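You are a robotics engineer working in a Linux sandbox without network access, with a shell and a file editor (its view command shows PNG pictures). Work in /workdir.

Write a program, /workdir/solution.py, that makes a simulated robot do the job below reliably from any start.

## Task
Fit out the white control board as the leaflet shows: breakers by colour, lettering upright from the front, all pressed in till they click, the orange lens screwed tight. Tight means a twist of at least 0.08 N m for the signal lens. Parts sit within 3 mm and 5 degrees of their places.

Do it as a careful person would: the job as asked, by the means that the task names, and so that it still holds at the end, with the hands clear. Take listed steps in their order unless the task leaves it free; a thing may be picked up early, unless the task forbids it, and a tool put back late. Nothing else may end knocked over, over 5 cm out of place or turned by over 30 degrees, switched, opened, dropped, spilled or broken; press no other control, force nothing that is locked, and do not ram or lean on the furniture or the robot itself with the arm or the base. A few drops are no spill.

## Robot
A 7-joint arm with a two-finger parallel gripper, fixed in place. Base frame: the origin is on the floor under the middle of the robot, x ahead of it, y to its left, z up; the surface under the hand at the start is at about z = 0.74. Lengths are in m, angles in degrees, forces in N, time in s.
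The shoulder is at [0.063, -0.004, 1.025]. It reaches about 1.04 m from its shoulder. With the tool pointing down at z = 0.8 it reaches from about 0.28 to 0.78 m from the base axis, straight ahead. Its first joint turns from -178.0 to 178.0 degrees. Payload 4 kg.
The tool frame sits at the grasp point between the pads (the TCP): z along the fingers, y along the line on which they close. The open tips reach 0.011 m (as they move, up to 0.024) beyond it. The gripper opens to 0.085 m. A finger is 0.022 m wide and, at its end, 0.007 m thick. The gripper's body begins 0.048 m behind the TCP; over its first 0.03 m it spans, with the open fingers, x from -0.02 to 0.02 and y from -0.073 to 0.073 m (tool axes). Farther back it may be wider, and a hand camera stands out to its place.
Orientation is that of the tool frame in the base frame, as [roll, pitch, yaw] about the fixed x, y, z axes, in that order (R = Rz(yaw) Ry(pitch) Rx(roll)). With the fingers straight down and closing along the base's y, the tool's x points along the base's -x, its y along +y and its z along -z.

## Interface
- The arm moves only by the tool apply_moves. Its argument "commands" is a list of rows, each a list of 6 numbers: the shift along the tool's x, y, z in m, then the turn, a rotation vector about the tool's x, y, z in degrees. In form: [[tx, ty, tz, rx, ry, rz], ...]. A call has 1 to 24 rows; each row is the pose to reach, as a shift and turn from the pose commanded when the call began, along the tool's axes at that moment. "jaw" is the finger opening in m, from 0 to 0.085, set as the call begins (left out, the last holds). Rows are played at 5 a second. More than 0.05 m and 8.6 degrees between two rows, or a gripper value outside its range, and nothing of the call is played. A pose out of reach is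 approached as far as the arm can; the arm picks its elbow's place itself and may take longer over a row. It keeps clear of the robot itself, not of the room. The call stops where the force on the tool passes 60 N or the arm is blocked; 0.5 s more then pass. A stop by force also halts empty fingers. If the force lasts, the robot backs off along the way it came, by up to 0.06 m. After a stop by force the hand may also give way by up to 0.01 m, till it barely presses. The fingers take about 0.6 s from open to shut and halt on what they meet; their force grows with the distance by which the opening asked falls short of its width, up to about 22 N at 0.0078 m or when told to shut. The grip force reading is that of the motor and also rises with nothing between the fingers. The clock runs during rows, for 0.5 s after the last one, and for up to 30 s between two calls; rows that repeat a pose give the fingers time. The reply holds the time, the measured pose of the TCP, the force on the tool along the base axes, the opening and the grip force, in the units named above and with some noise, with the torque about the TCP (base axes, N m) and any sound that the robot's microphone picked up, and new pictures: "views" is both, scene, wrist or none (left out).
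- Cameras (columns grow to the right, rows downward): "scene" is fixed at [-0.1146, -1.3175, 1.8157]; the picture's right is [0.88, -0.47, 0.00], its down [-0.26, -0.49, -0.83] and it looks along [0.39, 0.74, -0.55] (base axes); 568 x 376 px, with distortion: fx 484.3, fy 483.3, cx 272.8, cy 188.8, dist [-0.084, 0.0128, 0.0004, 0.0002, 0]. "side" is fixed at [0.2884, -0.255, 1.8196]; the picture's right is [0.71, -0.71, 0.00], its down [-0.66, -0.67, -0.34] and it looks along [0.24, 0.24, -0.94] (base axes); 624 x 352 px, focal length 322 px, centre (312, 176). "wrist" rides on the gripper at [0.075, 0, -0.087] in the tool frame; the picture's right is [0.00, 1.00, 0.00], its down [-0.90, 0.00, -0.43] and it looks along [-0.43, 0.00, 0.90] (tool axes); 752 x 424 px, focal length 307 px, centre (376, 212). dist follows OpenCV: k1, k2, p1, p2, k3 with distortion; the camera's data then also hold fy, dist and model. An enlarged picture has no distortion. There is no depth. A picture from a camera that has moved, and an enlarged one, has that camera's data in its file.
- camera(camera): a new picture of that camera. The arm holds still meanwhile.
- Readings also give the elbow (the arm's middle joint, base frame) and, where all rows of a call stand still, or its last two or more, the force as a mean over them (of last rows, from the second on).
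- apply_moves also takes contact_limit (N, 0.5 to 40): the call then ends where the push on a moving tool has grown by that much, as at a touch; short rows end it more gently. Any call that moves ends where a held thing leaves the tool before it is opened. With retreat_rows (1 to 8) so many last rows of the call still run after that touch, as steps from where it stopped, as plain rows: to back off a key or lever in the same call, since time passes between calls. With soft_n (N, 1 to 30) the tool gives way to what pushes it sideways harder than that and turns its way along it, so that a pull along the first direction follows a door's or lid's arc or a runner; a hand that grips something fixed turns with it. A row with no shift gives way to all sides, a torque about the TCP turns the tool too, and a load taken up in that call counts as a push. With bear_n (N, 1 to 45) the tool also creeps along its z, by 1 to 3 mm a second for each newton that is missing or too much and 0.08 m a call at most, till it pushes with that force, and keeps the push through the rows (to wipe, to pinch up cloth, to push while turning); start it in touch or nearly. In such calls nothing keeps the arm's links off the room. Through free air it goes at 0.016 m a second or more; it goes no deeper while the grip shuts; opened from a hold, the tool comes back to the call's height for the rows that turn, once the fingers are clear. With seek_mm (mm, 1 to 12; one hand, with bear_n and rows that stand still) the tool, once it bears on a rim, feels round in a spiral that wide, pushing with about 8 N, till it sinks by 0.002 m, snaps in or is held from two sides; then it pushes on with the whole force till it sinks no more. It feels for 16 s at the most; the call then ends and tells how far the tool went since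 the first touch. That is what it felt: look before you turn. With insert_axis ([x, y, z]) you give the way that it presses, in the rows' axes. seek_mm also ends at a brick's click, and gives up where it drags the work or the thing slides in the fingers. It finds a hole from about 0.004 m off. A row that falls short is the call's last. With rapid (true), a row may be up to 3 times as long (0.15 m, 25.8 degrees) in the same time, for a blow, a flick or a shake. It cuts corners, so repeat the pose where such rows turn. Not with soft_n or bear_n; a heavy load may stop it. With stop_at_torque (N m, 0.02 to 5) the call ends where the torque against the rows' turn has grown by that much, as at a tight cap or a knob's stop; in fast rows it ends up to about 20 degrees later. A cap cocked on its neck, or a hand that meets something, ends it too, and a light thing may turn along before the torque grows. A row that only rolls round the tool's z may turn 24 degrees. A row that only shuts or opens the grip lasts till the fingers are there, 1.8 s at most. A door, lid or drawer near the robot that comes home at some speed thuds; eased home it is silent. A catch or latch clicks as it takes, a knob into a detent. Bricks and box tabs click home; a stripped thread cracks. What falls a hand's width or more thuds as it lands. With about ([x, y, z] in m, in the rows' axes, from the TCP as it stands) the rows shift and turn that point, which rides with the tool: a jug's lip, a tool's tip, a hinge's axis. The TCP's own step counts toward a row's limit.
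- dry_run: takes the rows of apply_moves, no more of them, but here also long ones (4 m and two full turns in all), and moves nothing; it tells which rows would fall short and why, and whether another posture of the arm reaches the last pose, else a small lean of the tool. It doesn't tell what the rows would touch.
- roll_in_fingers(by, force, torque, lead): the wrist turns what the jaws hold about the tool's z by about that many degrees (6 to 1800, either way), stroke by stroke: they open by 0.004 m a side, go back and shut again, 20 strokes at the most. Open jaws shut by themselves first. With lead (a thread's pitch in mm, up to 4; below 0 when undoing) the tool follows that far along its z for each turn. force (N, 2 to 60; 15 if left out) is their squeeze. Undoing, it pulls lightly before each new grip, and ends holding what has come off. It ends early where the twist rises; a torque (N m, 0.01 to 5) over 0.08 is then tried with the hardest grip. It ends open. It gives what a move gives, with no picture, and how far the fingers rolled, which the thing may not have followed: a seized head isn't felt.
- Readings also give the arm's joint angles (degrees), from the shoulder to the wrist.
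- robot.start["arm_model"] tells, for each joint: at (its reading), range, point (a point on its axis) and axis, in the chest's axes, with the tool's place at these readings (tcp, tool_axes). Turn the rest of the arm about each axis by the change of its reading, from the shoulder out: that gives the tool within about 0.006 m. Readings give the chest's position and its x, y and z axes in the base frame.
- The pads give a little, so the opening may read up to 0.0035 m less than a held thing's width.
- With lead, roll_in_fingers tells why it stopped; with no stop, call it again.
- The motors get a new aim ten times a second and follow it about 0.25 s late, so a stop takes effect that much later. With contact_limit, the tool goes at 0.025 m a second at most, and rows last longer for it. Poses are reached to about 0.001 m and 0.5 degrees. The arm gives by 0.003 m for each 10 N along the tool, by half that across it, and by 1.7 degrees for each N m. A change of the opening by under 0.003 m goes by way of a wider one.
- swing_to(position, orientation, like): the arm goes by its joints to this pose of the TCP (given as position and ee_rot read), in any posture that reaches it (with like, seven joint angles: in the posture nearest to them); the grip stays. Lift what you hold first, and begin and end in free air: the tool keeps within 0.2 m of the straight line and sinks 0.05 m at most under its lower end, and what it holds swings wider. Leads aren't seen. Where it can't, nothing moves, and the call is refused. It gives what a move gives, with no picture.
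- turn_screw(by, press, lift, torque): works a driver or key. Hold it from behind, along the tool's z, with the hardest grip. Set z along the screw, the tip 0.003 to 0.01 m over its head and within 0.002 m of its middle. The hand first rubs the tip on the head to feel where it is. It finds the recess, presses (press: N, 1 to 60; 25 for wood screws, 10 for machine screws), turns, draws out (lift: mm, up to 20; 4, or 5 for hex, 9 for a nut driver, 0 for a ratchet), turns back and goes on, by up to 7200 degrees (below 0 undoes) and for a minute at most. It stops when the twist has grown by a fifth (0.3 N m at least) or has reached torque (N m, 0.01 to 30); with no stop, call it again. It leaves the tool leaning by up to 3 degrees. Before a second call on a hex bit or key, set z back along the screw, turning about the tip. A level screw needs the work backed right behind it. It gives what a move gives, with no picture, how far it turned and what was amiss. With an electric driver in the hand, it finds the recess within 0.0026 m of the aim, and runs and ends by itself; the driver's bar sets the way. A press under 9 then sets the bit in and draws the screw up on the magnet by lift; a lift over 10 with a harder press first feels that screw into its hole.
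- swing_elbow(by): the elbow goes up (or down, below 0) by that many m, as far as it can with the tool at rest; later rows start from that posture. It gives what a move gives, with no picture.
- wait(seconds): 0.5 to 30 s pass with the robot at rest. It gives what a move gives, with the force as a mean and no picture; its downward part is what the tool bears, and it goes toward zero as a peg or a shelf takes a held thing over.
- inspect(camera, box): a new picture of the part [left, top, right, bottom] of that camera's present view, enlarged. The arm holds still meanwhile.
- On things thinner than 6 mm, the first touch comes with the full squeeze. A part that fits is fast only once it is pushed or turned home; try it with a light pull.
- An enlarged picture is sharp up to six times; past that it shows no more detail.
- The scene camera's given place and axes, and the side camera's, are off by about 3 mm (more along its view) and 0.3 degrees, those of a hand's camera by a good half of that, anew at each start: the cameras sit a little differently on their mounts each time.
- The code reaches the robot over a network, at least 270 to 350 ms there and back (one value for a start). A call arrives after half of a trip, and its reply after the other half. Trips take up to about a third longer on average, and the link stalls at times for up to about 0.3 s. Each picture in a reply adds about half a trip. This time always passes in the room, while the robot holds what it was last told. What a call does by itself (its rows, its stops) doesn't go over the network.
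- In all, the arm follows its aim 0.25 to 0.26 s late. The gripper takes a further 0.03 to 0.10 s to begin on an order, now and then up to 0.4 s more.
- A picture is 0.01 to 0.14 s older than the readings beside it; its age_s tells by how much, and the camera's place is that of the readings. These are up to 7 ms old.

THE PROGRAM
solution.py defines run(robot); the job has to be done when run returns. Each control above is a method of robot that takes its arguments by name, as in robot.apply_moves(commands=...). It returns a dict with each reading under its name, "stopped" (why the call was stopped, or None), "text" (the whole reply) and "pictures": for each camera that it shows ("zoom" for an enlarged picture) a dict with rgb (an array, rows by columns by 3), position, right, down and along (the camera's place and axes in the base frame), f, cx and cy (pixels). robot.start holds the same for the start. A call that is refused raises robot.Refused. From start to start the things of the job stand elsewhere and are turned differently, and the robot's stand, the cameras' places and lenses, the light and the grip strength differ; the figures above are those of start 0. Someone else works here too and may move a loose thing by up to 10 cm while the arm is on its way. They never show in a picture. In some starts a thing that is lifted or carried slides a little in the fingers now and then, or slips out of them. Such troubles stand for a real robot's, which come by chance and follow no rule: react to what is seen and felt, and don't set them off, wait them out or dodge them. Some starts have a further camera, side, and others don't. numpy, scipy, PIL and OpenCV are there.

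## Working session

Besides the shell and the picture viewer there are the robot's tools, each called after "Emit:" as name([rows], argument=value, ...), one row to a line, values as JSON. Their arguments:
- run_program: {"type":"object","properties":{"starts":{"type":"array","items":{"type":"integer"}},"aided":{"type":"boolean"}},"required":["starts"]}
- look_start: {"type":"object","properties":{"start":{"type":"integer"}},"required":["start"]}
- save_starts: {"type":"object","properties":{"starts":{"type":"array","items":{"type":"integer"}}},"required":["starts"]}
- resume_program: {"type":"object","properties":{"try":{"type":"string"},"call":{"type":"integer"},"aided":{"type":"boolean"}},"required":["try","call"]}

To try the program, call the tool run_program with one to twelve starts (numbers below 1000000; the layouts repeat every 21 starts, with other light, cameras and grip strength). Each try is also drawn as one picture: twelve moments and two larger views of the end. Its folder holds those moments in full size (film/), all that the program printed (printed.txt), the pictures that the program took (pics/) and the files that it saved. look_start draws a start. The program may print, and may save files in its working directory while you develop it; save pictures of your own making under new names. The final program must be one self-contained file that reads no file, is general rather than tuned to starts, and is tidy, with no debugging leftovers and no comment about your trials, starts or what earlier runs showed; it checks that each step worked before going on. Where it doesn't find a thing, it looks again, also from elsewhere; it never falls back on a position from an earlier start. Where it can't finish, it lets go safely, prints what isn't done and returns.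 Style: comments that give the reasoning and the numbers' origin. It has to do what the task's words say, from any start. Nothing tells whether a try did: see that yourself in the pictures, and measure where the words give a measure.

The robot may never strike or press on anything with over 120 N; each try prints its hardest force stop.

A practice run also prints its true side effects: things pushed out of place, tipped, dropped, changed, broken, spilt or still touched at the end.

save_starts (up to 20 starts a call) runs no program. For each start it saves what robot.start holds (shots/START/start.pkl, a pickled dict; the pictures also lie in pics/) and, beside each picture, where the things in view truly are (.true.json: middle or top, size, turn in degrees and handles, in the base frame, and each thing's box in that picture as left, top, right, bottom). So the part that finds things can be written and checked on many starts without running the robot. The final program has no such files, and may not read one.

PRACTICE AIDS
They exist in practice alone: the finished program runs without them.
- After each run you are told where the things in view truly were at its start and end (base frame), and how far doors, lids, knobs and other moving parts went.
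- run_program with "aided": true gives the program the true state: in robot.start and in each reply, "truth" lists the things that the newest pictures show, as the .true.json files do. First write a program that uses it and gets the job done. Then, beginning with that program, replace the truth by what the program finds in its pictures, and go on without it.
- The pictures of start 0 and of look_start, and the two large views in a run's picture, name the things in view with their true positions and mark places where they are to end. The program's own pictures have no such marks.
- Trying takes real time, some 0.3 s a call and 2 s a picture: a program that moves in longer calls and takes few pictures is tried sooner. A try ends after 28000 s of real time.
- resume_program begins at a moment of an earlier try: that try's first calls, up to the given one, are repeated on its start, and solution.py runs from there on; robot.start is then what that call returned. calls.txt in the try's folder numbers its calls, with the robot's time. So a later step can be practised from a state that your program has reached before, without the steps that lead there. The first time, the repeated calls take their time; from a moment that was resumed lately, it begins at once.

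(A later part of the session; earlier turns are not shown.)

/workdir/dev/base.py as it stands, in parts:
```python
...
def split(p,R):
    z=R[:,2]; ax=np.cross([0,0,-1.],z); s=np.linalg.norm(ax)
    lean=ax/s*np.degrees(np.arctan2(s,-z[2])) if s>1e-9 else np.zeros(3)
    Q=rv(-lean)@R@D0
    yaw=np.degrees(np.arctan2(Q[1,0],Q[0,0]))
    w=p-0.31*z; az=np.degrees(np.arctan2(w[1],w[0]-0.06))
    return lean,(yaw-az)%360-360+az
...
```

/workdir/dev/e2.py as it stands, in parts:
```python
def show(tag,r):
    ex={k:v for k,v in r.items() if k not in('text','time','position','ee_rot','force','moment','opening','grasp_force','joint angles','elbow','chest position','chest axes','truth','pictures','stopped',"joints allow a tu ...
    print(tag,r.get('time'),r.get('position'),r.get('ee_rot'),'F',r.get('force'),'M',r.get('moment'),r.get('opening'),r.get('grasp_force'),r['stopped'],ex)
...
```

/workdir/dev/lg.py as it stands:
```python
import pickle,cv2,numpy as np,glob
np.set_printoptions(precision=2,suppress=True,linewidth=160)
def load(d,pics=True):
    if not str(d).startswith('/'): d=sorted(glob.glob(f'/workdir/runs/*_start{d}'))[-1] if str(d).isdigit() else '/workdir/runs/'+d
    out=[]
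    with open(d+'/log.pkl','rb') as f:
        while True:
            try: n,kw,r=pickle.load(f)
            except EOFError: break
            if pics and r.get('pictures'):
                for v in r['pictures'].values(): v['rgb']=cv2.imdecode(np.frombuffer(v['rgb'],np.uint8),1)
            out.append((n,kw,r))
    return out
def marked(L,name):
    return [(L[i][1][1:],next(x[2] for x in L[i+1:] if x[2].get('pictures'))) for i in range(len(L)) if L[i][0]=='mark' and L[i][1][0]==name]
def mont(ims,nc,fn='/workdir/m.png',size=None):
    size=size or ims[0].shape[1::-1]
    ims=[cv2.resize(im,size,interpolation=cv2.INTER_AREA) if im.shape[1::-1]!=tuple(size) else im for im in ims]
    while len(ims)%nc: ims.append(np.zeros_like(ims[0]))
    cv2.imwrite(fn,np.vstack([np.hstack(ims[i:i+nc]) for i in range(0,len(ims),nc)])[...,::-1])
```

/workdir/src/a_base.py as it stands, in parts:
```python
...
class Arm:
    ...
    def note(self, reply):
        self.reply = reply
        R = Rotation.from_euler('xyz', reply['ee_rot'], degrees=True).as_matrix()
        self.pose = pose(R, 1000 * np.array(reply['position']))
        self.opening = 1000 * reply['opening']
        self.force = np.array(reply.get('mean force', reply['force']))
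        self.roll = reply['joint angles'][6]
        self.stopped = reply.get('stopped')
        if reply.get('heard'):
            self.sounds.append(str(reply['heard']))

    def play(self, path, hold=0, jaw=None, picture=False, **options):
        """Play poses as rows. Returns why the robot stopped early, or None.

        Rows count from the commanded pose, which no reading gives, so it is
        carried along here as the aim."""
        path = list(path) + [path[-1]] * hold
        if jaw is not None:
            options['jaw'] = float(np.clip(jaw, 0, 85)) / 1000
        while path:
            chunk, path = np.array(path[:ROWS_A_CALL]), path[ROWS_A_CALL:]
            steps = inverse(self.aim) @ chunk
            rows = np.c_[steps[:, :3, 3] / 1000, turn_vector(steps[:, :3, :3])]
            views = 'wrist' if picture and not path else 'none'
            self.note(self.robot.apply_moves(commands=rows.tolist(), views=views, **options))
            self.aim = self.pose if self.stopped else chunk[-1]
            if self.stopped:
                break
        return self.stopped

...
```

Emit:
run_program(starts=[28,29,30,31,32,33,34,35,36,37,38,39], aided=true)

```text
start 28: the program ran to its end; ended at 84 s after 42 calls; force stops 0; side effects: none; picture: runs/012_start28/film.png
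truly, at the start (base frame, m): orange breaker middle [0.512, 0.145, 0.77], turned -90.0 degrees; green breaker middle [0.512, -0.364, 0.771], turned -88.0 degrees; yellow breaker middle [0.512, 0.265, 0.77], turned -90.0 degrees; orange breaker middle [0.525, -0.385, 0.764], turned -88.0 degrees; orange breaker middle [0.512, 0.225, 0.77], turned -90.0 degrees; yellow breaker middle [0.512, -0.445, 0.77], turned -90.0 degrees; green breaker middle [0.512, 0.185, 0.77], turned -90.0 degrees; orange breaker middle [0.519, -0.294, 0.756], turned 93.0 degrees; speed controller middle [0.436, 0.311, 0.752], turned -140.0 degrees; speed controller middle [0.444, 0.161, 0.752], turned 91.0 degrees; speed controller middle [0.463, -0.505, 0.758], turned 152.0 degrees; speed controller middle [0.772, -0.52, 0.752], turned 165.0 degrees; robot computer middle [0.52, 0.328, 0.76], turned 90.0 degrees; voltage regulator middle [0.632, -0.508, 0.757], turned 79.0 degrees; robot radio middle [0.796, -0.386, 0.757], turned 117.0 degrees; signal lens middle [0.64, -0.445, 0.77], turned -90.0 degrees
truly, at the end (base frame, m): orange breaker middle [0.512, 0.145, 0.77], turned -90.0 degrees; green breaker middle [0.512, -0.364, 0.771], turned -88.0 degrees; yellow breaker middle [0.512, 0.265, 0.77], turned -90.0 degrees; orange breaker middle [0.525, -0.385, 0.764], turned -88.0 degrees; orange breaker middle [0.512, 0.225, 0.77], turned -90.0 degrees; yellow breaker middle [0.512, -0.445, 0.77], turned -90.0 degrees; green breaker middle [0.512, 0.185, 0.77], turned -90.0 degrees; orange breaker middle [0.519, -0.294, 0.756], turned 93.0 degrees; speed controller middle [0.436, 0.311, 0.752], turned -140.0 degrees; speed controller middle [0.444, 0.161, 0.752], turned 91.0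 degrees; speed controller middle [0.463, -0.505, 0.758], turned 152.0 degrees; speed controller middle [0.772, -0.52, 0.752], turned 165.0 degrees; robot computer middle [0.52, 0.328, 0.76], turned 90.0 degrees; voltage regulator middle [0.632, -0.508, 0.757], turned 79.0 degrees; robot radio middle [0.796, -0.386, 0.757], turned 117.0 degrees; signal lens middle [0.64, -0.445, 0.77], turned -90.0 degrees
calls 43 real 96 cpu 1

start 29: the program ran to its end; ended at 80 s after 39 calls; force stops 0; side effects: none; picture: runs/012_start29/film.png
truly, at the start (base frame, m): orange breaker middle [0.512, 0.045, 0.77], turned -90.0 degrees; green breaker middle [0.512, -0.465, 0.77], turned -90.0 degrees; yellow breaker middle [0.488, 0.189, 0.756], turned -99.0 degrees; orange breaker middle [0.512, -0.505, 0.77], turned -90.0 degrees; orange breaker middle [0.512, 0.125, 0.77], turned -90.0 degrees; yellow breaker middle [0.495, -0.573, 0.756], turned -93.0 degrees; green breaker middle [0.512, 0.085, 0.77], turned -90.0 degrees; orange breaker middle [0.512, -0.425, 0.77], turned -90.0 degrees; speed controller middle [0.419, -0.132, 0.752], turned 9.0 degrees; speed controller middle [0.653, 0.18, 0.763], turned -21.0 degrees; speed controller middle [0.672, -0.615, 0.759], turned 51.0 degrees; speed controller middle [0.418, -0.541, 0.752], turned -4.0 degrees; robot computer middle [0.761, 0.083, 0.763], turned -132.0 degrees; voltage regulator middle [0.525, -0.62, 0.75], turned 80.0 degrees; robot radio middle [0.444, -0.315, 0.756], turned 104.0 degrees; signal lens middle [0.736, -0.548, 0.77], turned 88.0 degrees
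truly, at the end (base frame, m): orange breaker middle [0.512, 0.045, 0.77], turned -90.0 degrees; green breaker middle [0.512, -0.465, 0.77], turned -90.0 degrees; yellow breaker middle [0.488, 0.189, 0.756], turned -99.0 degrees; orange breaker middle [0.512, -0.505, 0.77], turned -90.0 degrees; orange breaker middle [0.512, 0.125, 0.77], turned -90.0 degrees; yellow breaker middle [0.495, -0.573, 0.756], turned -93.0 degrees; green breaker middle [0.512, 0.085, 0.77], turned -90.0 degrees; orange breaker middle [0.512, -0.425, 0.77], turned -90.0 degrees; speed controller middle [0.419, -0.132, 0.752], turned 9.0 degrees; speed controller middle [0.653, 0.18, 0.763], turned -21.0 degrees; speed controller middle [0.672, -0.615, 0.759], turned 51.0 degrees; speed controller middle [0.418, -0.541, 0.752], turned -4.0 degrees; robot computer middle [0.761, 0.083, 0.763], turned -132.0 degrees; voltage regulator middle [0.525, -0.62, 0.75], turned 80.0 degrees; robot radio middle [0.444, -0.315, 0.756], turned 104.0 degrees; signal lens middle [0.736, -0.548, 0.77], turned 88.0 degrees
calls 40 real 83 cpu 1

start 30: the program ran to its end; ended at 94 s after 42 calls; force stops 0; side effects: none; picture: runs/012_start30/film.png
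truly, at the start (base frame, m): orange breaker middle [0.577, 0.116, 0.756], turned -38.0 degrees; green breaker middle [0.562, -0.365, 0.77], turned -90.0 degrees; yellow breaker middle [0.562, 0.265, 0.77], turned -90.0 degrees; orange breaker middle [0.562, -0.405, 0.77], turned -90.0 degrees; orange breaker middle [0.562, 0.225, 0.77], turned -90.0 degrees; yellow breaker middle [0.562, -0.445, 0.77], turned -90.0 degrees; green breaker middle [0.562, 0.185, 0.77], turned -90.0 degrees; orange breaker middle [0.562, -0.325, 0.77], turned -90.0 degrees; speed controller middle [0.514, 0.346, 0.752], turned 143.0 degrees; speed controller middle [0.47, 0.207, 0.752], turned -66.0 degrees; speed controller middle [0.701, -0.511, 0.752], turned -5.0 degrees; speed controller middle [0.468, -0.17, 0.752], turned -145.0 degrees; robot computer middle [0.677, 0.308, 0.763], turned 103.0 degrees; voltage regulator middle [0.505, -0.468, 0.757], turned -116.0 degrees; robot radio middle [0.791, -0.463, 0.761], turned 56.0 degrees; signal lens middle [0.71, -0.432, 0.77], turned 33.0 degrees
truly, at the end (base frame, m): orange breaker middle [0.577, 0.116, 0.756], turned -38.0 degrees; green breaker middle [0.562, -0.365, 0.77], turned -90.0 degrees; yellow breaker middle [0.562, 0.265, 0.77], turned -90.0 degrees; orange breaker middle [0.562, -0.405, 0.77], turned -90.0 degrees; orange breaker middle [0.562, 0.225, 0.77], turned -90.0 degrees; yellow breaker middle [0.562, -0.445, 0.77], turned -90.0 degrees; green breaker middle [0.562, 0.185, 0.77], turned -90.0 degrees; orange breaker middle [0.562, -0.325, 0.77], turned -90.0 degrees; speed controller middle [0.514, 0.346, 0.752], turned 143.0 degrees; speed controller middle [0.47, 0.207, 0.752], turned -66.0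 degrees; speed controller middle [0.701, -0.511, 0.752], turned -5.0 degrees; speed controller middle [0.468, -0.17, 0.752], turned -145.0 degrees; robot computer middle [0.677, 0.308, 0.763], turned 103.0 degrees; voltage regulator middle [0.505, -0.468, 0.757], turned -116.0 degrees; robot radio middle [0.791, -0.463, 0.761], turned 56.0 degrees; signal lens middle [0.71, -0.432, 0.77], turned 33.0 degrees
calls 43 real 100 cpu 1

start 31: the program ran to its end; ended at 78 s after 39 calls; force stops 0; side effects: none; picture: runs/012_start31/film.png
truly, at the start (base frame, m): orange breaker middle [0.512, 0.145, 0.77], turned -90.0 degrees; green breaker middle [0.512, -0.365, 0.77], turned -90.0 degrees; yellow breaker middle [0.512, 0.265, 0.77], turned -90.0 degrees; orange breaker middle [0.512, -0.405, 0.77], turned -90.0 degrees; orange breaker middle [0.512, 0.225, 0.77], turned -90.0 degrees; yellow breaker middle [0.512, -0.445, 0.77], turned -90.0 degrees; green breaker middle [0.512, 0.185, 0.77], turned -90.0 degrees; orange breaker middle [0.512, -0.325, 0.77], turned -90.0 degrees; speed controller middle [0.445, 0.114, 0.752], turned -92.0 degrees; speed controller middle [0.603, 0.324, 0.76], turned 44.0 degrees; speed controller middle [0.8, -0.479, 0.758], turned 126.0 degrees; speed controller middle [0.442, -0.472, 0.752], turned -77.0 degrees; robot computer middle [0.47, 0.353, 0.752], turned 28.0 degrees; voltage regulator middle [0.622, -0.337, 0.761], turned 58.0 degrees; robot radio middle [0.705, -0.324, 0.761], turned 42.0 degrees; signal lens middle [0.64, -0.445, 0.77], turned -90.0 degrees
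truly, at the end (base frame, m): orange breaker middle [0.512, 0.145, 0.77], turned -90.0 degrees; green breaker middle [0.512, -0.365, 0.77], turned -90.0 degrees; yellow breaker middle [0.512, 0.265, 0.77], turned -90.0 degrees; orange breaker middle [0.512, -0.405, 0.77], turned -90.0 degrees; orange breaker middle [0.512, 0.225, 0.77], turned -90.0 degrees; yellow breaker middle [0.512, -0.445, 0.77], turned -90.0 degrees; green breaker middle [0.512, 0.185, 0.77], turned -90.0 degrees; orange breaker middle [0.512, -0.325, 0.77], turned -90.0 degrees; speed controller middle [0.445, 0.114, 0.752], turned -92.0 degrees; speed controller middle [0.603, 0.324, 0.76], turned 44.0 degrees; speed controller middle [0.8, -0.479, 0.758], turned 126.0 degrees; speed controller middle [0.442, -0.472, 0.752], turned -77.0 degrees; robot computer middle [0.47, 0.353, 0.752], turned 28.0 degrees; voltage regulator middle [0.622, -0.337, 0.761], turned 58.0 degrees; robot radio middle [0.705, -0.324, 0.761], turned 42.0 degrees; signal lens middle [0.64, -0.445, 0.77], turned -90.0 degrees
calls 40 real 80 cpu 1

start 32: the program ran to its end; ended at 80 s after 39 calls; force stops 0; side effects: none; picture: runs/012_start32/film.png
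truly, at the start (base frame, m): orange breaker middle [0.512, 0.345, 0.77], turned -90.0 degrees; green breaker middle [0.512, -0.165, 0.77], turned -90.0 degrees; yellow breaker middle [0.512, 0.465, 0.77], turned -90.0 degrees; orange breaker middle [0.512, -0.205, 0.77], turned -90.0 degrees; orange breaker middle [0.512, 0.425, 0.77], turned -90.0 degrees; yellow breaker middle [0.512, -0.245, 0.77], turned -90.0 degrees; green breaker middle [0.512, 0.385, 0.77], turned -90.0 degrees; orange breaker middle [0.512, -0.125, 0.77], turned -90.0 degrees; speed controller middle [0.741, 0.471, 0.763], turned 165.0 degrees; speed controller middle [0.52, 0.519, 0.761], turned 21.0 degrees; speed controller middle [0.413, -0.235, 0.752], turned 54.0 degrees; speed controller middle [0.614, -0.286, 0.763], turned 20.0 degrees; robot computer middle [0.601, 0.38, 0.763], turned 157.0 degrees; voltage regulator middle [0.797, -0.294, 0.75], turned -107.0 degrees; robot radio middle [0.777, -0.192, 0.76], turned 160.0 degrees; signal lens middle [0.695, -0.264, 0.77], turned -43.0 degrees
truly, at the end (base frame, m): orange breaker middle [0.512, 0.345, 0.77], turned -90.0 degrees; green breaker middle [0.512, -0.165, 0.77], turned -90.0 degrees; yellow breaker middle [0.512, 0.465, 0.77], turned -90.0 degrees; orange breaker middle [0.512, -0.205, 0.77], turned -90.0 degrees; orange breaker middle [0.512, 0.425, 0.77], turned -90.0 degrees; yellow breaker middle [0.512, -0.245, 0.77], turned -90.0 degrees; green breaker middle [0.512, 0.385, 0.77], turned -90.0 degrees; orange breaker middle [0.512, -0.125, 0.77], turned -90.0 degrees; speed controller middle [0.741, 0.471, 0.763], turned 165.0 degrees; speed controller middle [0.52, 0.519, 0.761], turned 21.0 degrees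; speed controller middle [0.413, -0.235, 0.752], turned 54.0 degrees; speed controller middle [0.614, -0.286, 0.763], turned 20.0 degrees; robot computer middle [0.601, 0.38, 0.763], turned 157.0 degrees; voltage regulator middle [0.797, -0.294, 0.75], turned -107.0 degrees; robot radio middle [0.777, -0.192, 0.76], turned 160.0 degrees; signal lens middle [0.695, -0.264, 0.77], turned -43.0 degrees
calls 40 real 87 cpu 1

start 33: the program ran to its end; ended at 82 s after 40 calls; force stops 0; side effects: none; picture: runs/012_start33/film.png
truly, at the start (base frame, m): orange breaker middle [0.512, 0.095, 0.77], turned -90.0 degrees; green breaker middle [0.512, -0.415, 0.77], turned -90.0 degrees; yellow breaker middle [0.512, 0.215, 0.77], turned -90.0 degrees; orange breaker middle [0.512, -0.455, 0.77], turned -90.0 degrees; orange breaker middle [0.457, 0.198, 0.75], turned 177.0 degrees; yellow breaker middle [0.512, -0.495, 0.77], turned -90.0 degrees; green breaker middle [0.512, 0.135, 0.77], turned -90.0 degrees; orange breaker middle [0.512, -0.375, 0.77], turned -90.0 degrees; speed controller middle [0.505, 0.299, 0.752], turned 47.0 degrees; speed controller middle [0.59, 0.296, 0.758], turned 71.0 degrees; speed controller middle [0.417, -0.258, 0.752], turned -58.0 degrees; speed controller middle [0.766, -0.416, 0.763], turned 120.0 degrees; robot computer middle [0.763, 0.178, 0.763], turned 35.0 degrees; voltage regulator middle [0.597, -0.405, 0.761], turned -150.0 degrees; robot radio middle [0.434, -0.343, 0.756], turned -13.0 degrees; signal lens middle [0.63, -0.499, 0.77], turned 152.0 degrees
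truly, at the end (base frame, m): orange breaker middle [0.512, 0.095, 0.77], turned -90.0 degrees; green breaker middle [0.512, -0.415, 0.77], turned -90.0 degrees; yellow breaker middle [0.512, 0.215, 0.77], turned -90.0 degrees; orange breaker middle [0.512, -0.455, 0.77], turned -90.0 degrees; orange breaker middle [0.457, 0.198, 0.75], turned 177.0 degrees; yellow breaker middle [0.512, -0.495, 0.77], turned -90.0 degrees; green breaker middle [0.512, 0.135, 0.77], turned -90.0 degrees; orange breaker middle [0.512, -0.375, 0.77], turned -90.0 degrees; speed controller middle [0.505, 0.299, 0.752], turned 47.0 degrees; speed controller middle [0.59, 0.296, 0.758], turned 71.0 degrees; speed controller middle [0.417, -0.258, 0.752], turned -58.0 degrees; speed controller middle [0.766, -0.416, 0.763], turned 120.0 degrees; robot computer middle [0.763, 0.178, 0.763], turned 35.0 degrees; voltage regulator middle [0.597, -0.405, 0.761], turned -150.0 degrees; robot radio middle [0.434, -0.343, 0.756], turned -13.0 degrees; signal lens middle [0.63, -0.499, 0.77], turned 152.0 degrees
calls 41 real 94 cpu 1

start 34: the program ran to its end; ended at 81 s after 40 calls; force stops 0; side effects: none; picture: runs/012_start34/film.png
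truly, at the start (base frame, m): orange breaker middle [0.512, 0.245, 0.77], turned -90.0 degrees; green breaker middle [0.512, -0.265, 0.77], turned -90.0 degrees; yellow breaker middle [0.512, 0.365, 0.77], turned -90.0 degrees; orange breaker middle [0.512, -0.305, 0.77], turned -90.0 degrees; orange breaker middle [0.512, 0.325, 0.77], turned -90.0 degrees; yellow breaker middle [0.531, -0.413, 0.745], turned -141.0 degrees; green breaker middle [0.512, 0.285, 0.77], turned -90.0 degrees; orange breaker middle [0.512, -0.225, 0.77], turned -90.0 degrees; speed controller middle [0.447, 0.375, 0.759], turned 55.0 degrees; speed controller middle [0.62, 0.372, 0.763], turned 10.0 degrees; speed controller middle [0.416, -0.136, 0.752], turned 143.0 degrees; speed controller middle [0.587, -0.435, 0.752], turned 106.0 degrees; robot computer middle [0.768, 0.307, 0.763], turned 105.0 degrees; voltage regulator middle [0.682, -0.218, 0.761], turned 133.0 degrees; robot radio middle [0.485, -0.433, 0.75], turned 127.0 degrees; signal lens middle [0.64, -0.345, 0.77], turned -90.0 degrees
truly, at the end (base frame, m): orange breaker middle [0.512, 0.245, 0.77], turned -90.0 degrees; green breaker middle [0.512, -0.265, 0.77], turned -90.0 degrees; yellow breaker middle [0.512, 0.365, 0.77], turned -90.0 degrees; orange breaker middle [0.512, -0.305, 0.77], turned -90.0 degrees; orange breaker middle [0.512, 0.325, 0.77], turned -90.0 degrees; yellow breaker middle [0.531, -0.413, 0.745], turned -141.0 degrees; green breaker middle [0.512, 0.285, 0.77], turned -90.0 degrees; orange breaker middle [0.512, -0.225, 0.77], turned -90.0 degrees; speed controller middle [0.447, 0.375, 0.759], turned 55.0 degrees; speed controller middle [0.62, 0.372, 0.763], turned 10.0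 degrees; speed controller middle [0.416, -0.136, 0.752], turned 143.0 degrees; speed controller middle [0.587, -0.435, 0.752], turned 106.0 degrees; robot computer middle [0.768, 0.307, 0.763], turned 105.0 degrees; voltage regulator middle [0.682, -0.218, 0.761], turned 133.0 degrees; robot radio middle [0.485, -0.433, 0.75], turned 127.0 degrees; signal lens middle [0.64, -0.345, 0.77], turned -90.0 degrees
calls 41 real 90 cpu 1

start 35: the program ran to its end; ended at 80 s after 40 calls; force stops 0; side effects: none; picture: runs/012_start35/film.png
truly, at the start (base frame, m): orange breaker middle [0.495, 0.305, 0.756], turned -106.0 degrees; green breaker middle [0.512, -0.165, 0.77], turned -90.0 degrees; yellow breaker middle [0.512, 0.465, 0.77], turned -90.0 degrees; orange breaker middle [0.512, -0.205, 0.77], turned -90.0 degrees; orange breaker middle [0.512, 0.425, 0.77], turned -90.0 degrees; yellow breaker middle [0.512, -0.245, 0.77], turned -90.0 degrees; green breaker middle [0.512, 0.385, 0.77], turned -90.0 degrees; orange breaker middle [0.512, -0.125, 0.77], turned -90.0 degrees; speed controller middle [0.725, 0.475, 0.763], turned 122.0 degrees; speed controller middle [0.422, 0.155, 0.752], turned 92.0 degrees; speed controller middle [0.649, -0.126, 0.763], turned -135.0 degrees; speed controller middle [0.67, -0.32, 0.758], turned 103.0 degrees; robot computer middle [0.607, 0.519, 0.761], turned 160.0 degrees; voltage regulator middle [0.818, -0.142, 0.75], turned -22.0 degrees; robot radio middle [0.419, -0.139, 0.75], turned -27.0 degrees; signal lens middle [0.64, -0.245, 0.77], turned -90.0 degrees
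truly, at the end (base frame, m): orange breaker middle [0.495, 0.305, 0.756], turned -106.0 degrees; green breaker middle [0.512, -0.165, 0.77], turned -90.0 degrees; yellow breaker middle [0.512, 0.465, 0.77], turned -90.0 degrees; orange breaker middle [0.512, -0.205, 0.77], turned -90.0 degrees; orange breaker middle [0.512, 0.425, 0.77], turned -90.0 degrees; yellow breaker middle [0.512, -0.245, 0.77], turned -90.0 degrees; green breaker middle [0.512, 0.385, 0.77], turned -90.0 degrees; orange breaker middle [0.512, -0.125, 0.77], turned -90.0 degrees; speed controller middle [0.725, 0.475, 0.763], turned 122.0 degrees; speed controller middle [0.422, 0.155, 0.752], turned 92.0 degrees; speed controller middle [0.649, -0.126, 0.763], turned -135.0 degrees; speed controller middle [0.67, -0.32, 0.758], turned 103.0 degrees; robot computer middle [0.607, 0.519, 0.761], turned 160.0 degrees; voltage regulator middle [0.818, -0.142, 0.75], turned -22.0 degrees; robot radio middle [0.419, -0.139, 0.75], turned -27.0 degrees; signal lens middle [0.64, -0.245, 0.77], turned -90.0 degrees
go None 65.2 14.4 j3 94 j6 87/78 j7 20/65
go None 86.3 14.3 j3 83 j6 88/75 j7 28/88
go None 79.7 14.0 j3 98 j6 67/52 j7 -60/-18
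go None 97.3 14.3 j3 133 j6 93/83 j7 -135/-109
go None 147.8 14.4 j3 134 j6 85/76 j7 -110/-88
go None 192.5 14.1 j3 131 j6 74/83 j7 -74/-49
go None 171.9 14.0 j3 132 j6 69/72 j7 -94/-67
go None 173.7 14.2 j3 122 j6 71/74 j7 -44/-11
go None 132.8 14.1 j3 99 j6 51/40 j7 -50/-6
go None 147.4 14.4 j3 103 j6 81/66 j7 10/57
go None 146.1 14.2 j3 87 j6 82/64 j7 4/51
go None 69.6 14.3 j3 93 j6 84/63 j7 15/73
go None 64.6 14.3 j3 97 j6 67/41 j7 -1/69
go None 47.4 14.1 j3 108 j6 78/56 j7 -57/-3
go None 263.5 93.7 j3 94 j6 90/70 j7 -50/86
go None 243.1 45.3 j3 93 j6 90/77 j7 -54/-64
calls 41 real 83 cpu 1

start 36: the program ran to its end; ended at 83 s after 41 calls; force stops 0; side effects: none; picture: runs/012_start36/film.png
truly, at the start (base frame, m): orange breaker middle [0.512, 0.145, 0.77], turned -90.0 degrees; green breaker middle [0.512, -0.368, 0.771], turned -90.0 degrees; yellow breaker middle [0.512, 0.265, 0.77], turned -90.0 degrees; orange breaker middle [0.512, -0.405, 0.77], turned -90.0 degrees; orange breaker middle [0.512, 0.225, 0.77], turned -90.0 degrees; yellow breaker middle [0.512, -0.445, 0.77], turned -90.0 degrees; green breaker middle [0.512, 0.185, 0.77], turned -90.0 degrees; orange breaker middle [0.517, -0.346, 0.763], turned -90.0 degrees; speed controller middle [0.619, 0.147, 0.763], turned 84.0 degrees; speed controller middle [0.521, 0.324, 0.758], turned -180.0 degrees; speed controller middle [0.445, -0.511, 0.752], turned -4.0 degrees; speed controller middle [0.692, -0.486, 0.763], turned 81.0 degrees; robot computer middle [0.744, 0.258, 0.763], turned -141.0 degrees; voltage regulator middle [0.812, -0.458, 0.75], turned 106.0 degrees; robot radio middle [0.773, -0.357, 0.761], turned -53.0 degrees; signal lens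 middle [0.623, -0.43, 0.77], turned 68.0 degrees
truly, at the end (base frame, m): orange breaker middle [0.512, 0.145, 0.77], turned -90.0 degrees; green breaker middle [0.512, -0.368, 0.771], turned -90.0 degrees; yellow breaker middle [0.512, 0.265, 0.77], turned -90.0 degrees; orange breaker middle [0.512, -0.405, 0.77], turned -90.0 degrees; orange breaker middle [0.512, 0.225, 0.77], turned -90.0 degrees; yellow breaker middle [0.512, -0.445, 0.77], turned -90.0 degrees; green breaker middle [0.512, 0.185, 0.77], turned -90.0 degrees; orange breaker middle [0.517, -0.346, 0.763], turned -90.0 degrees; speed controller middle [0.619, 0.147, 0.763], turned 84.0 degrees; speed controller middle [0.521, 0.324, 0.758], turned -180.0 degrees; speed controller middle [0.445, -0.511, 0.752], turned -4.0 degrees; speed controller middle [0.692, -0.486, 0.763], turned 81.0 degrees; robot computer middle [0.744, 0.258, 0.763], turned -141.0 degrees; voltage regulator middle [0.812, -0.458, 0.75], turned 106.0 degrees; robot radio middle [0.773, -0.357, 0.761], turned -53.0 degrees; signal lens middle [0.623, -0.43, 0.77], turned 68.0 degrees
calls 42 real 95 cpu 1

start 37: the program ran to its end; ended at 82 s after 40 calls; force stops 0; side effects: none; picture: runs/012_start37/film.png
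truly, at the start (base frame, m): orange breaker middle [0.512, 0.345, 0.77], turned -90.0 degrees; green breaker middle [0.512, -0.165, 0.77], turned -90.0 degrees; yellow breaker middle [0.549, 0.457, 0.756], turned 176.0 degrees; orange breaker middle [0.512, -0.205, 0.77], turned -90.0 degrees; orange breaker middle [0.512, 0.425, 0.77], turned -90.0 degrees; yellow breaker middle [0.512, -0.245, 0.77], turned -90.0 degrees; green breaker middle [0.512, 0.385, 0.77], turned -90.0 degrees; orange breaker middle [0.512, -0.125, 0.77], turned -90.0 degrees; speed controller middle [0.643, 0.499, 0.763], turned -140.0 degrees; speed controller middle [0.596, 0.366, 0.763], turned -68.0 degrees; speed controller middle [0.428, 0.015, 0.752], turned -44.0 degrees; speed controller middle [0.524, -0.326, 0.758], turned -105.0 degrees; robot computer middle [0.748, 0.394, 0.763], turned -45.0 degrees; voltage regulator middle [0.424, -0.128, 0.75], turned 87.0 degrees; robot radio middle [0.607, -0.333, 0.75], turned 148.0 degrees; signal lens middle [0.716, -0.25, 0.77], turned 92.0 degrees
truly, at the end (base frame, m): orange breaker middle [0.512, 0.345, 0.77], turned -90.0 degrees; green breaker middle [0.512, -0.165, 0.77], turned -90.0 degrees; yellow breaker middle [0.549, 0.457, 0.756], turned 176.0 degrees; orange breaker middle [0.512, -0.205, 0.77], turned -90.0 degrees; orange breaker middle [0.512, 0.425, 0.77], turned -90.0 degrees; yellow breaker middle [0.512, -0.245, 0.77], turned -90.0 degrees; green breaker middle [0.512, 0.385, 0.77], turned -90.0 degrees; orange breaker middle [0.512, -0.125, 0.77], turned -90.0 degrees; speed controller middle [0.643, 0.499, 0.763], turned -140.0 degrees; speed controller middle [0.596, 0.366, 0.763], turned -68.0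 degrees; speed controller middle [0.428, 0.015, 0.752], turned -44.0 degrees; speed controller middle [0.524, -0.326, 0.758], turned -105.0 degrees; robot computer middle [0.748, 0.394, 0.763], turned -45.0 degrees; voltage regulator middle [0.424, -0.128, 0.75], turned 87.0 degrees; robot radio middle [0.607, -0.333, 0.75], turned 148.0 degrees; signal lens middle [0.716, -0.25, 0.77], turned 92.0 degrees
calls 41 real 94 cpu 1

start 38: the program ran to its end; ended at 79 s after 39 calls; force stops 0; side effects: none; picture: runs/012_start38/film.png
truly, at the start (base frame, m): orange breaker middle [0.512, 0.245, 0.77], turned -90.0 degrees; green breaker middle [0.512, -0.265, 0.77], turned -90.0 degrees; yellow breaker middle [0.512, 0.365, 0.77], turned -90.0 degrees; orange breaker middle [0.512, -0.305, 0.77], turned -90.0 degrees; orange breaker middle [0.512, 0.325, 0.77], turned -90.0 degrees; yellow breaker middle [0.512, -0.345, 0.77], turned -90.0 degrees; green breaker middle [0.512, 0.285, 0.77], turned -90.0 degrees; orange breaker middle [0.512, -0.225, 0.77], turned -90.0 degrees; speed controller middle [0.663, 0.326, 0.763], turned -174.0 degrees; speed controller middle [0.413, 0.247, 0.752], turned -92.0 degrees; speed controller middle [0.465, -0.409, 0.759], turned 115.0 degrees; speed controller middle [0.713, -0.267, 0.763], turned -174.0 degrees; robot computer middle [0.759, 0.291, 0.763], turned 10.0 degrees; voltage regulator middle [0.555, -0.431, 0.75], turned 65.0 degrees; robot radio middle [0.811, -0.294, 0.75], turned -22.0 degrees; signal lens middle [0.693, -0.336, 0.77], turned -66.0 degrees
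truly, at the end (base frame, m): orange breaker middle [0.512, 0.245, 0.77], turned -90.0 degrees; green breaker middle [0.512, -0.265, 0.77], turned -90.0 degrees; yellow breaker middle [0.512, 0.365, 0.77], turned -90.0 degrees; orange breaker middle [0.512, -0.305, 0.77], turned -90.0 degrees; orange breaker middle [0.512, 0.325, 0.77], turned -90.0 degrees; yellow breaker middle [0.512, -0.345, 0.77], turned -90.0 degrees; green breaker middle [0.512, 0.285, 0.77], turned -90.0 degrees; orange breaker middle [0.512, -0.225, 0.77], turned -90.0 degrees; speed controller middle [0.663, 0.326, 0.763], turned -174.0 degrees; speed controller middle [0.413, 0.247, 0.752], turned -92.0 degrees; speed controller middle [0.465, -0.409, 0.759], turned 115.0 degrees; speed controller middle [0.713, -0.267, 0.763], turned -174.0 degrees; robot computer middle [0.759, 0.291, 0.763], turned 10.0 degrees; voltage regulator middle [0.555, -0.431, 0.75], turned 65.0 degrees; robot radio middle [0.811, -0.294, 0.75], turned -22.0 degrees; signal lens middle [0.693, -0.336, 0.77], turned -66.0 degrees
calls 40 real 80 cpu 1

start 39: the program ran to its end; ended at 83 s after 40 calls; force stops 0; side effects: none; picture: runs/012_start39/film.png
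truly, at the start (base frame, m): orange breaker middle [0.415, 0.168, 0.745], turned -175.0 degrees; green breaker middle [0.512, -0.365, 0.77], turned -90.0 degrees; yellow breaker middle [0.512, 0.265, 0.77], turned -90.0 degrees; orange breaker middle [0.512, -0.405, 0.77], turned -90.0 degrees; orange breaker middle [0.512, 0.225, 0.77], turned -90.0 degrees; yellow breaker middle [0.512, -0.445, 0.77], turned -90.0 degrees; green breaker middle [0.512, 0.185, 0.77], turned -90.0 degrees; orange breaker middle [0.512, -0.325, 0.77], turned -90.0 degrees; speed controller middle [0.58, 0.17, 0.763], turned -86.0 degrees; speed controller middle [0.612, 0.289, 0.763], turned -12.0 degrees; speed controller middle [0.42, -0.379, 0.752], turned 91.0 degrees; speed controller middle [0.569, -0.349, 0.763], turned 65.0 degrees; robot computer middle [0.718, 0.213, 0.763], turned 5.0 degrees; voltage regulator middle [0.751, -0.417, 0.761], turned 45.0 degrees; robot radio middle [0.529, -0.53, 0.756], turned -127.0 degrees; signal lens middle [0.64, -0.445, 0.77], turned -90.0 degrees
truly, at the end (base frame, m): orange breaker middle [0.415, 0.168, 0.745], turned -175.0 degrees; green breaker middle [0.512, -0.365, 0.77], turned -90.0 degrees; yellow breaker middle [0.512, 0.265, 0.77], turned -90.0 degrees; orange breaker middle [0.512, -0.405, 0.77], turned -90.0 degrees; orange breaker middle [0.512, 0.225, 0.77], turned -90.0 degrees; yellow breaker middle [0.512, -0.445, 0.77], turned -90.0 degrees; green breaker middle [0.512, 0.185, 0.77], turned -90.0 degrees; orange breaker middle [0.512, -0.325, 0.77], turned -90.0 degrees; speed controller middle [0.58, 0.17, 0.763], turned -86.0 degrees; speed controller middle [0.612, 0.289, 0.763], turned -12.0 degrees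; speed controller middle [0.42, -0.379, 0.752], turned 91.0 degrees; speed controller middle [0.569, -0.349, 0.763], turned 65.0 degrees; robot computer middle [0.718, 0.213, 0.763], turned 5.0 degrees; voltage regulator middle [0.751, -0.417, 0.761], turned 45.0 degrees; robot radio middle [0.529, -0.53, 0.756], turned -127.0 degrees; signal lens middle [0.64, -0.445, 0.77], turned -90.0 degrees
calls 41 real 90 cpu 1
```

```bash
cd /workdir; python3 - <<'E'
import sys; sys.path.insert(0,'/workdir/dev')
from lg import *
for s in (28,29,31):
    L=load(s,False)
    for n,kw,r in L:
        if n=='mark' and kw[0] in('still','wait','small','contact','up'): print(s,kw[0],*kw[1])
        if n=='mark' and kw[0]=='dry' and s==28: print(kw[1:])
L=load(35,False)
for n,kw,r in L[:8]:
    if n in('apply_moves','start'): print(n,len(kw.get('commands',[])),r['position'],r['ee_rot'],r['joint angles'],r.get("joints allow a turn about the tool's z of"),repr(r['text'].split('\n')[-1][:250]))
E
```

```text
28 still [-0.2, 0.3, 0.9] [-0.1, 0.4, 0.8] [-0.1, 0.4, 0.8] [-0.1, 0.4, 0.9]
28 wait [-0.1, 0.4, 0.8] [-0.1, 0.4, 0.8] [-0.1, 0.4, 0.8]
28 small [-0.3, 0.4, -0.2] [-0.4, 0.0, 0.6] [-0.6, 0.0, 0.9] [-0.2, -0.6, -0.4]
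28 contact [-0.2, -0.6, -0.3] [-0.3, -0.4, 0.1] [-0.0, 0.6, -0.3] [-0.5, 0.8, -0.5]
28 up [-0.7, 0.6, 0.0] [-0.5, 0.3, 0.4] [-0.3, 0.0, -0.2] [-0.1, 0.1, -0.4]
({'stopped': None, 'text': 'every row is in reach', 'every row is in reach': '', 'pictures': {}}, {'stopped': None, 'text': 'would fall short: row 1 (row 1: joint 4, 6 at its end (1 is at the shoulder); short by 0.69 m and 0.0 degrees; no clear posture reaches the last pose from here)', 'would fall short': 'row 1 (row 1: joint 4, 6 at its end (1 is at the shoulder); short by 0.69 m and 0.0 degrees; no clear posture reaches the last pose from here)', 'pictures': {}})
29 still [0.9, -0.3, 0.5] [1.0, -0.3, 0.4] [1.0, -0.3, 0.5] [1.0, -0.3, 0.5]
29 wait [1.0, -0.3, 0.5] [1.0, -0.3, 0.5] [1.0, -0.3, 0.5]
29 small [0.7, -0.3, 0.5] [0.4, -0.3, 0.5] [0.1, -0.3, 0.5] [-0.2, -0.3, 0.5]
29 contact [0.4, -0.0, 0.3] [-0.0, -0.0, -0.0] [0.1, 0.4, 0.5] [-0.1, 0.5, 0.4]
29 up [0.3, 0.3, -0.1] [0.2, 0.2, 0.4] [0.7, -0.1, -0.7] [0.6, -0.0, 0.6]
31 still [-0.6, 0.2, -0.5] [-0.8, 0.1, 0.4] [-0.8, 0.1, 0.4] [-0.8, 0.1, 0.4]
31 wait [-0.8, 0.1, 0.4] [-0.8, 0.1, 0.4] [-0.8, 0.1, 0.4]
31 small [-1.1, 0.1, 0.4] [0.1, 0.1, 0.4] [-0.2, 0.0, 0.5] [-0.5, 0.1, 0.5]
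31 contact [-0.5, 0.0, 0.1] [-0.3, -0.2, 0.1] [0.0, -0.3, -0.2] [0.0, -0.4, -0.4]
31 up [-0.2, -0.4, 0.6] [-0.1, -0.4, -0.4] [-0.5, -0.1, 0.2] [-0.6, 0.0, 0.8]
start 0 [0.4632, -0.0044, 1.0613] [180.0, 0.1, 179.9] [126.4, -42.4, 82.5, 90.2, 42.1, 94.8, 137.8] None 'chest axes: [[1.0, -0.0002, 0.0], [0.0002, 1.0, 0.0], [0.0, 0.0, 1.0]]'
apply_moves 1 [0.466, -0.0047, 1.101] [179.9, 0.2, 179.9] [127.4, -40.4, 81.4, 83.6, 40.7, 100.3, 140.2] [350.0, -50.0] 'chest axes: [[1.0, 0.0, 0.0], [0.0, 1.0, 0.0], [0.0, 0.0, 1.0]]'
apply_moves 24 [0.5894, -0.0007, 1.1595] [-179.8, -25.1, 0.1] [136.7, -15.8, 125.2, 79.4, 17.2, 66.6, -10.9] [170.0, -220.0] 'chest axes: [[1.0, 0.0, 0.0], [0.0, 1.0, 0.0], [0.0, 0.0, 1.0]]'
apply_moves 1 [0.5892, -0.0006, 1.1595] [-179.8, -25.1, 0.2] [136.7, -15.7, 125.2, 79.4, 17.2, 66.6, -10.8] [170.0, -220.0] 'chest axes: [[1.0, 0.0, 0.0], [0.0, 1.0, 0.0], [0.0, 0.0, 1.0]]'
```

```bash
cd /workdir; python3 - <<'E'
import sys; sys.path.insert(0,'/workdir/dev')
from lg import *
L=load(35,False)
k=0
for n,kw,r in L:
    if n in('apply_moves',):
        k+=1
        if k in (4,5,6): print(k,len(kw.get('commands',[])),r['position'],r['ee_rot'],r['joint angles'],[ (a,b) for a,b in r.items() if a not in('text','position','ee_rot','joint angles','pictures','truth','force','moment','opening','grasp_force','chest axes','chest position','elbow')], r['text'][-200:] if k==4 else '')
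for s in range(21,40):
    L=load(s,False); J=np.array([r['joint angles'] for n,kw,r in L if 'joint angles' in r])
    print(s,J[0][[0,1,2,6]],'min',J[2:].min(0)[[0,1,2,4,6]],'max',J[2:].max(0)[[0,1,2,4,6]])
ims=[];lf=[]
for s in range(21,40):
    L=load(s); ims.append(marked(L,'high')[0][1]['pictures']['wrist']['rgb']); lf.append(marked(L,'leaf')[0][1]['pictures']['zoom']['rgb'])
mont(ims,4,size=(470,265)); mont(lf,5,'/workdir/m1.png',size=(376,212))
E
```

```text
4 15 [0.6063, 0.3278, 1.0322] [-179.8, -17.4, 75.8] [175.5, -58.6, 93.8, 57.8, 54.9, 87.0, 19.7] [('stopped', None), ('time', 11.8), ('out of reach, approached as far as the arm can', 'row 12 (row 12: joint 1 at its end (1 is at the shoulder); short by 0.031 m and 7.0 degrees)'), ("joints allow a turn about the tool's z of", [190.0, -150.0])] der); short by 0.031 m and 7.0 degrees)
joints allow a turn about the tool's z of: [190.0, -150.0]
chest position: [0.0, 0.0002, 1.0247]
chest axes: [[1.0, 0.0, 0.0], [0.0, 1.0, 0.0], [0.0, 0.0, 1.0]]
5 8 [0.5481, 0.0872, 1.0273] [-179.9, -12.6, 75.9] [140.0, -54.9, 83.3, 82.8, 49.5, 88.4, 27.6] [('stopped', None), ('time', 14.6), ('mean force', [-0.31, -1.23, 0.21]), ("joints allow a turn about the tool's z of", [250.0, -160.0])] 
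6 14 [0.4467, 0.0804, 1.0206] [177.6, -11.8, -13.3] [133.6, -21.1, 98.5, 106.3, 33.9, 67.4, -59.5] [('stopped', None), ('time', 18.5), ('mean force', [-0.22, -0.12, 0.0]), ("joints allow a turn about the tool's z of", [130.0, -270.0])] 
21 [-29.2  35.1 -62.6 146.7] min [-56.8  13.6 -50.    6.2 -98.9] max [22.6 66.4  2.1 35.3 74.7]
22 [-32.2  41.1 -67.4 144.2] min [-41.1  13.9 -47.3  -0.7 -90. ] max [29.5 72.1  1.4 42.6 83.8]
23 [-49.5  29.6 -77.3 152.5] min [-61.3  14.5 -61.7  10.5 -97.1] max [22.7 65.9 -3.3 43.  76.8]
24 [  12.4   15.4   43.5 -147.5] min [ -19.5   11.3  -18.4   -9.9 -102.1] max [51.6 66.9 38.4 18.7 73.4]
25 [ 37.3  24.1  -5.3 137.6] min [-39.2  11.9   5.6 -43.5 -64.9] max [ 35.3  69.6  58.6  -5.5 110.2]
26 [-44.9  30.6 -74.  147.6] min [-60.3  14.3 -55.6  -1.  -91.3] max [20.5 66.5  1.1 39.4 82.1]
27 [  47.2   29.5   97.4 -131.3] min [-30.8  13.6  19.7 -53.7 -53.8] max [ 59.4  72.5  75.1 -15.6 116. ]
28 [  18.7   19.    47.9 -148.4] min [-45.6  11.3 -16.  -26.9 -69.9] max [ 38.8  68.2  43.9  10.7 105. ]
29 [-39.1  27.4 -74.3 145.8] min [-65.   13.9 -54.4   0.1 -82.8] max [ 6.5 68.   2.1 31.7 94. ]
30 [  11.7   14.5   41.5 -149.5] min [-42.1  11.3 -14.3 -29.3 -75. ] max [ 46.2  68.3  39.1  12.5 100. ]
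31 [ -36.7   19.2    8.5 -134.8] min [-55.9  13.4 -50.    4.3 -89.2] max [27.  68.9  2.1 31.9 85.1]
32 [-34.7  22.6 -60.7 151.8] min [ -60.8   13.   -47.7   -1.8 -107.3] max [42.4 68.3  6.2 29.2 65.5]
33 [  -0.3   14.7   40.8 -138.7] min [-38.2  11.1 -16.4 -19.6 -67.8] max [ 32.5  65.4  36.9   6.2 106.1]
34 [ 37.8  15.3  -7.4 134.4] min [-31.8  11.6  -7.2 -30.8 -76.1] max [43.3 67.3 51.   7.8 99. ]
35 [126.4 -42.4  82.5 137.8] min [  85.5  -67.4   83.3   17.2 -135.3] max [175.5 -15.7 133.7  68.4  27.6]
36 [ 12.   27.8 -29.5 140.5] min [-51.7  11.4 -24.  -21.9 -75.3] max [ 34.5  69.1  31.8  16.6 100.8]
37 [-22.1  23.7 -62.3 138.5] min [ -37.4   12.8  -50.2   -2.3 -107.1] max [34.1 68.2  6.3 40.9 65.9]
38 [-38.   29.3 -72.  142.9] min [ -53.5   14.   -54.3    2.9 -101. ] max [22.5 68.2 -0.6 35.3 72.5]
39 [ 36.5  15.4  -7.4 135.8] min [-38.5  12.    1.5 -45.5 -66. ] max [ 44.5  67.3  59.6  -4.9 108.7]
```

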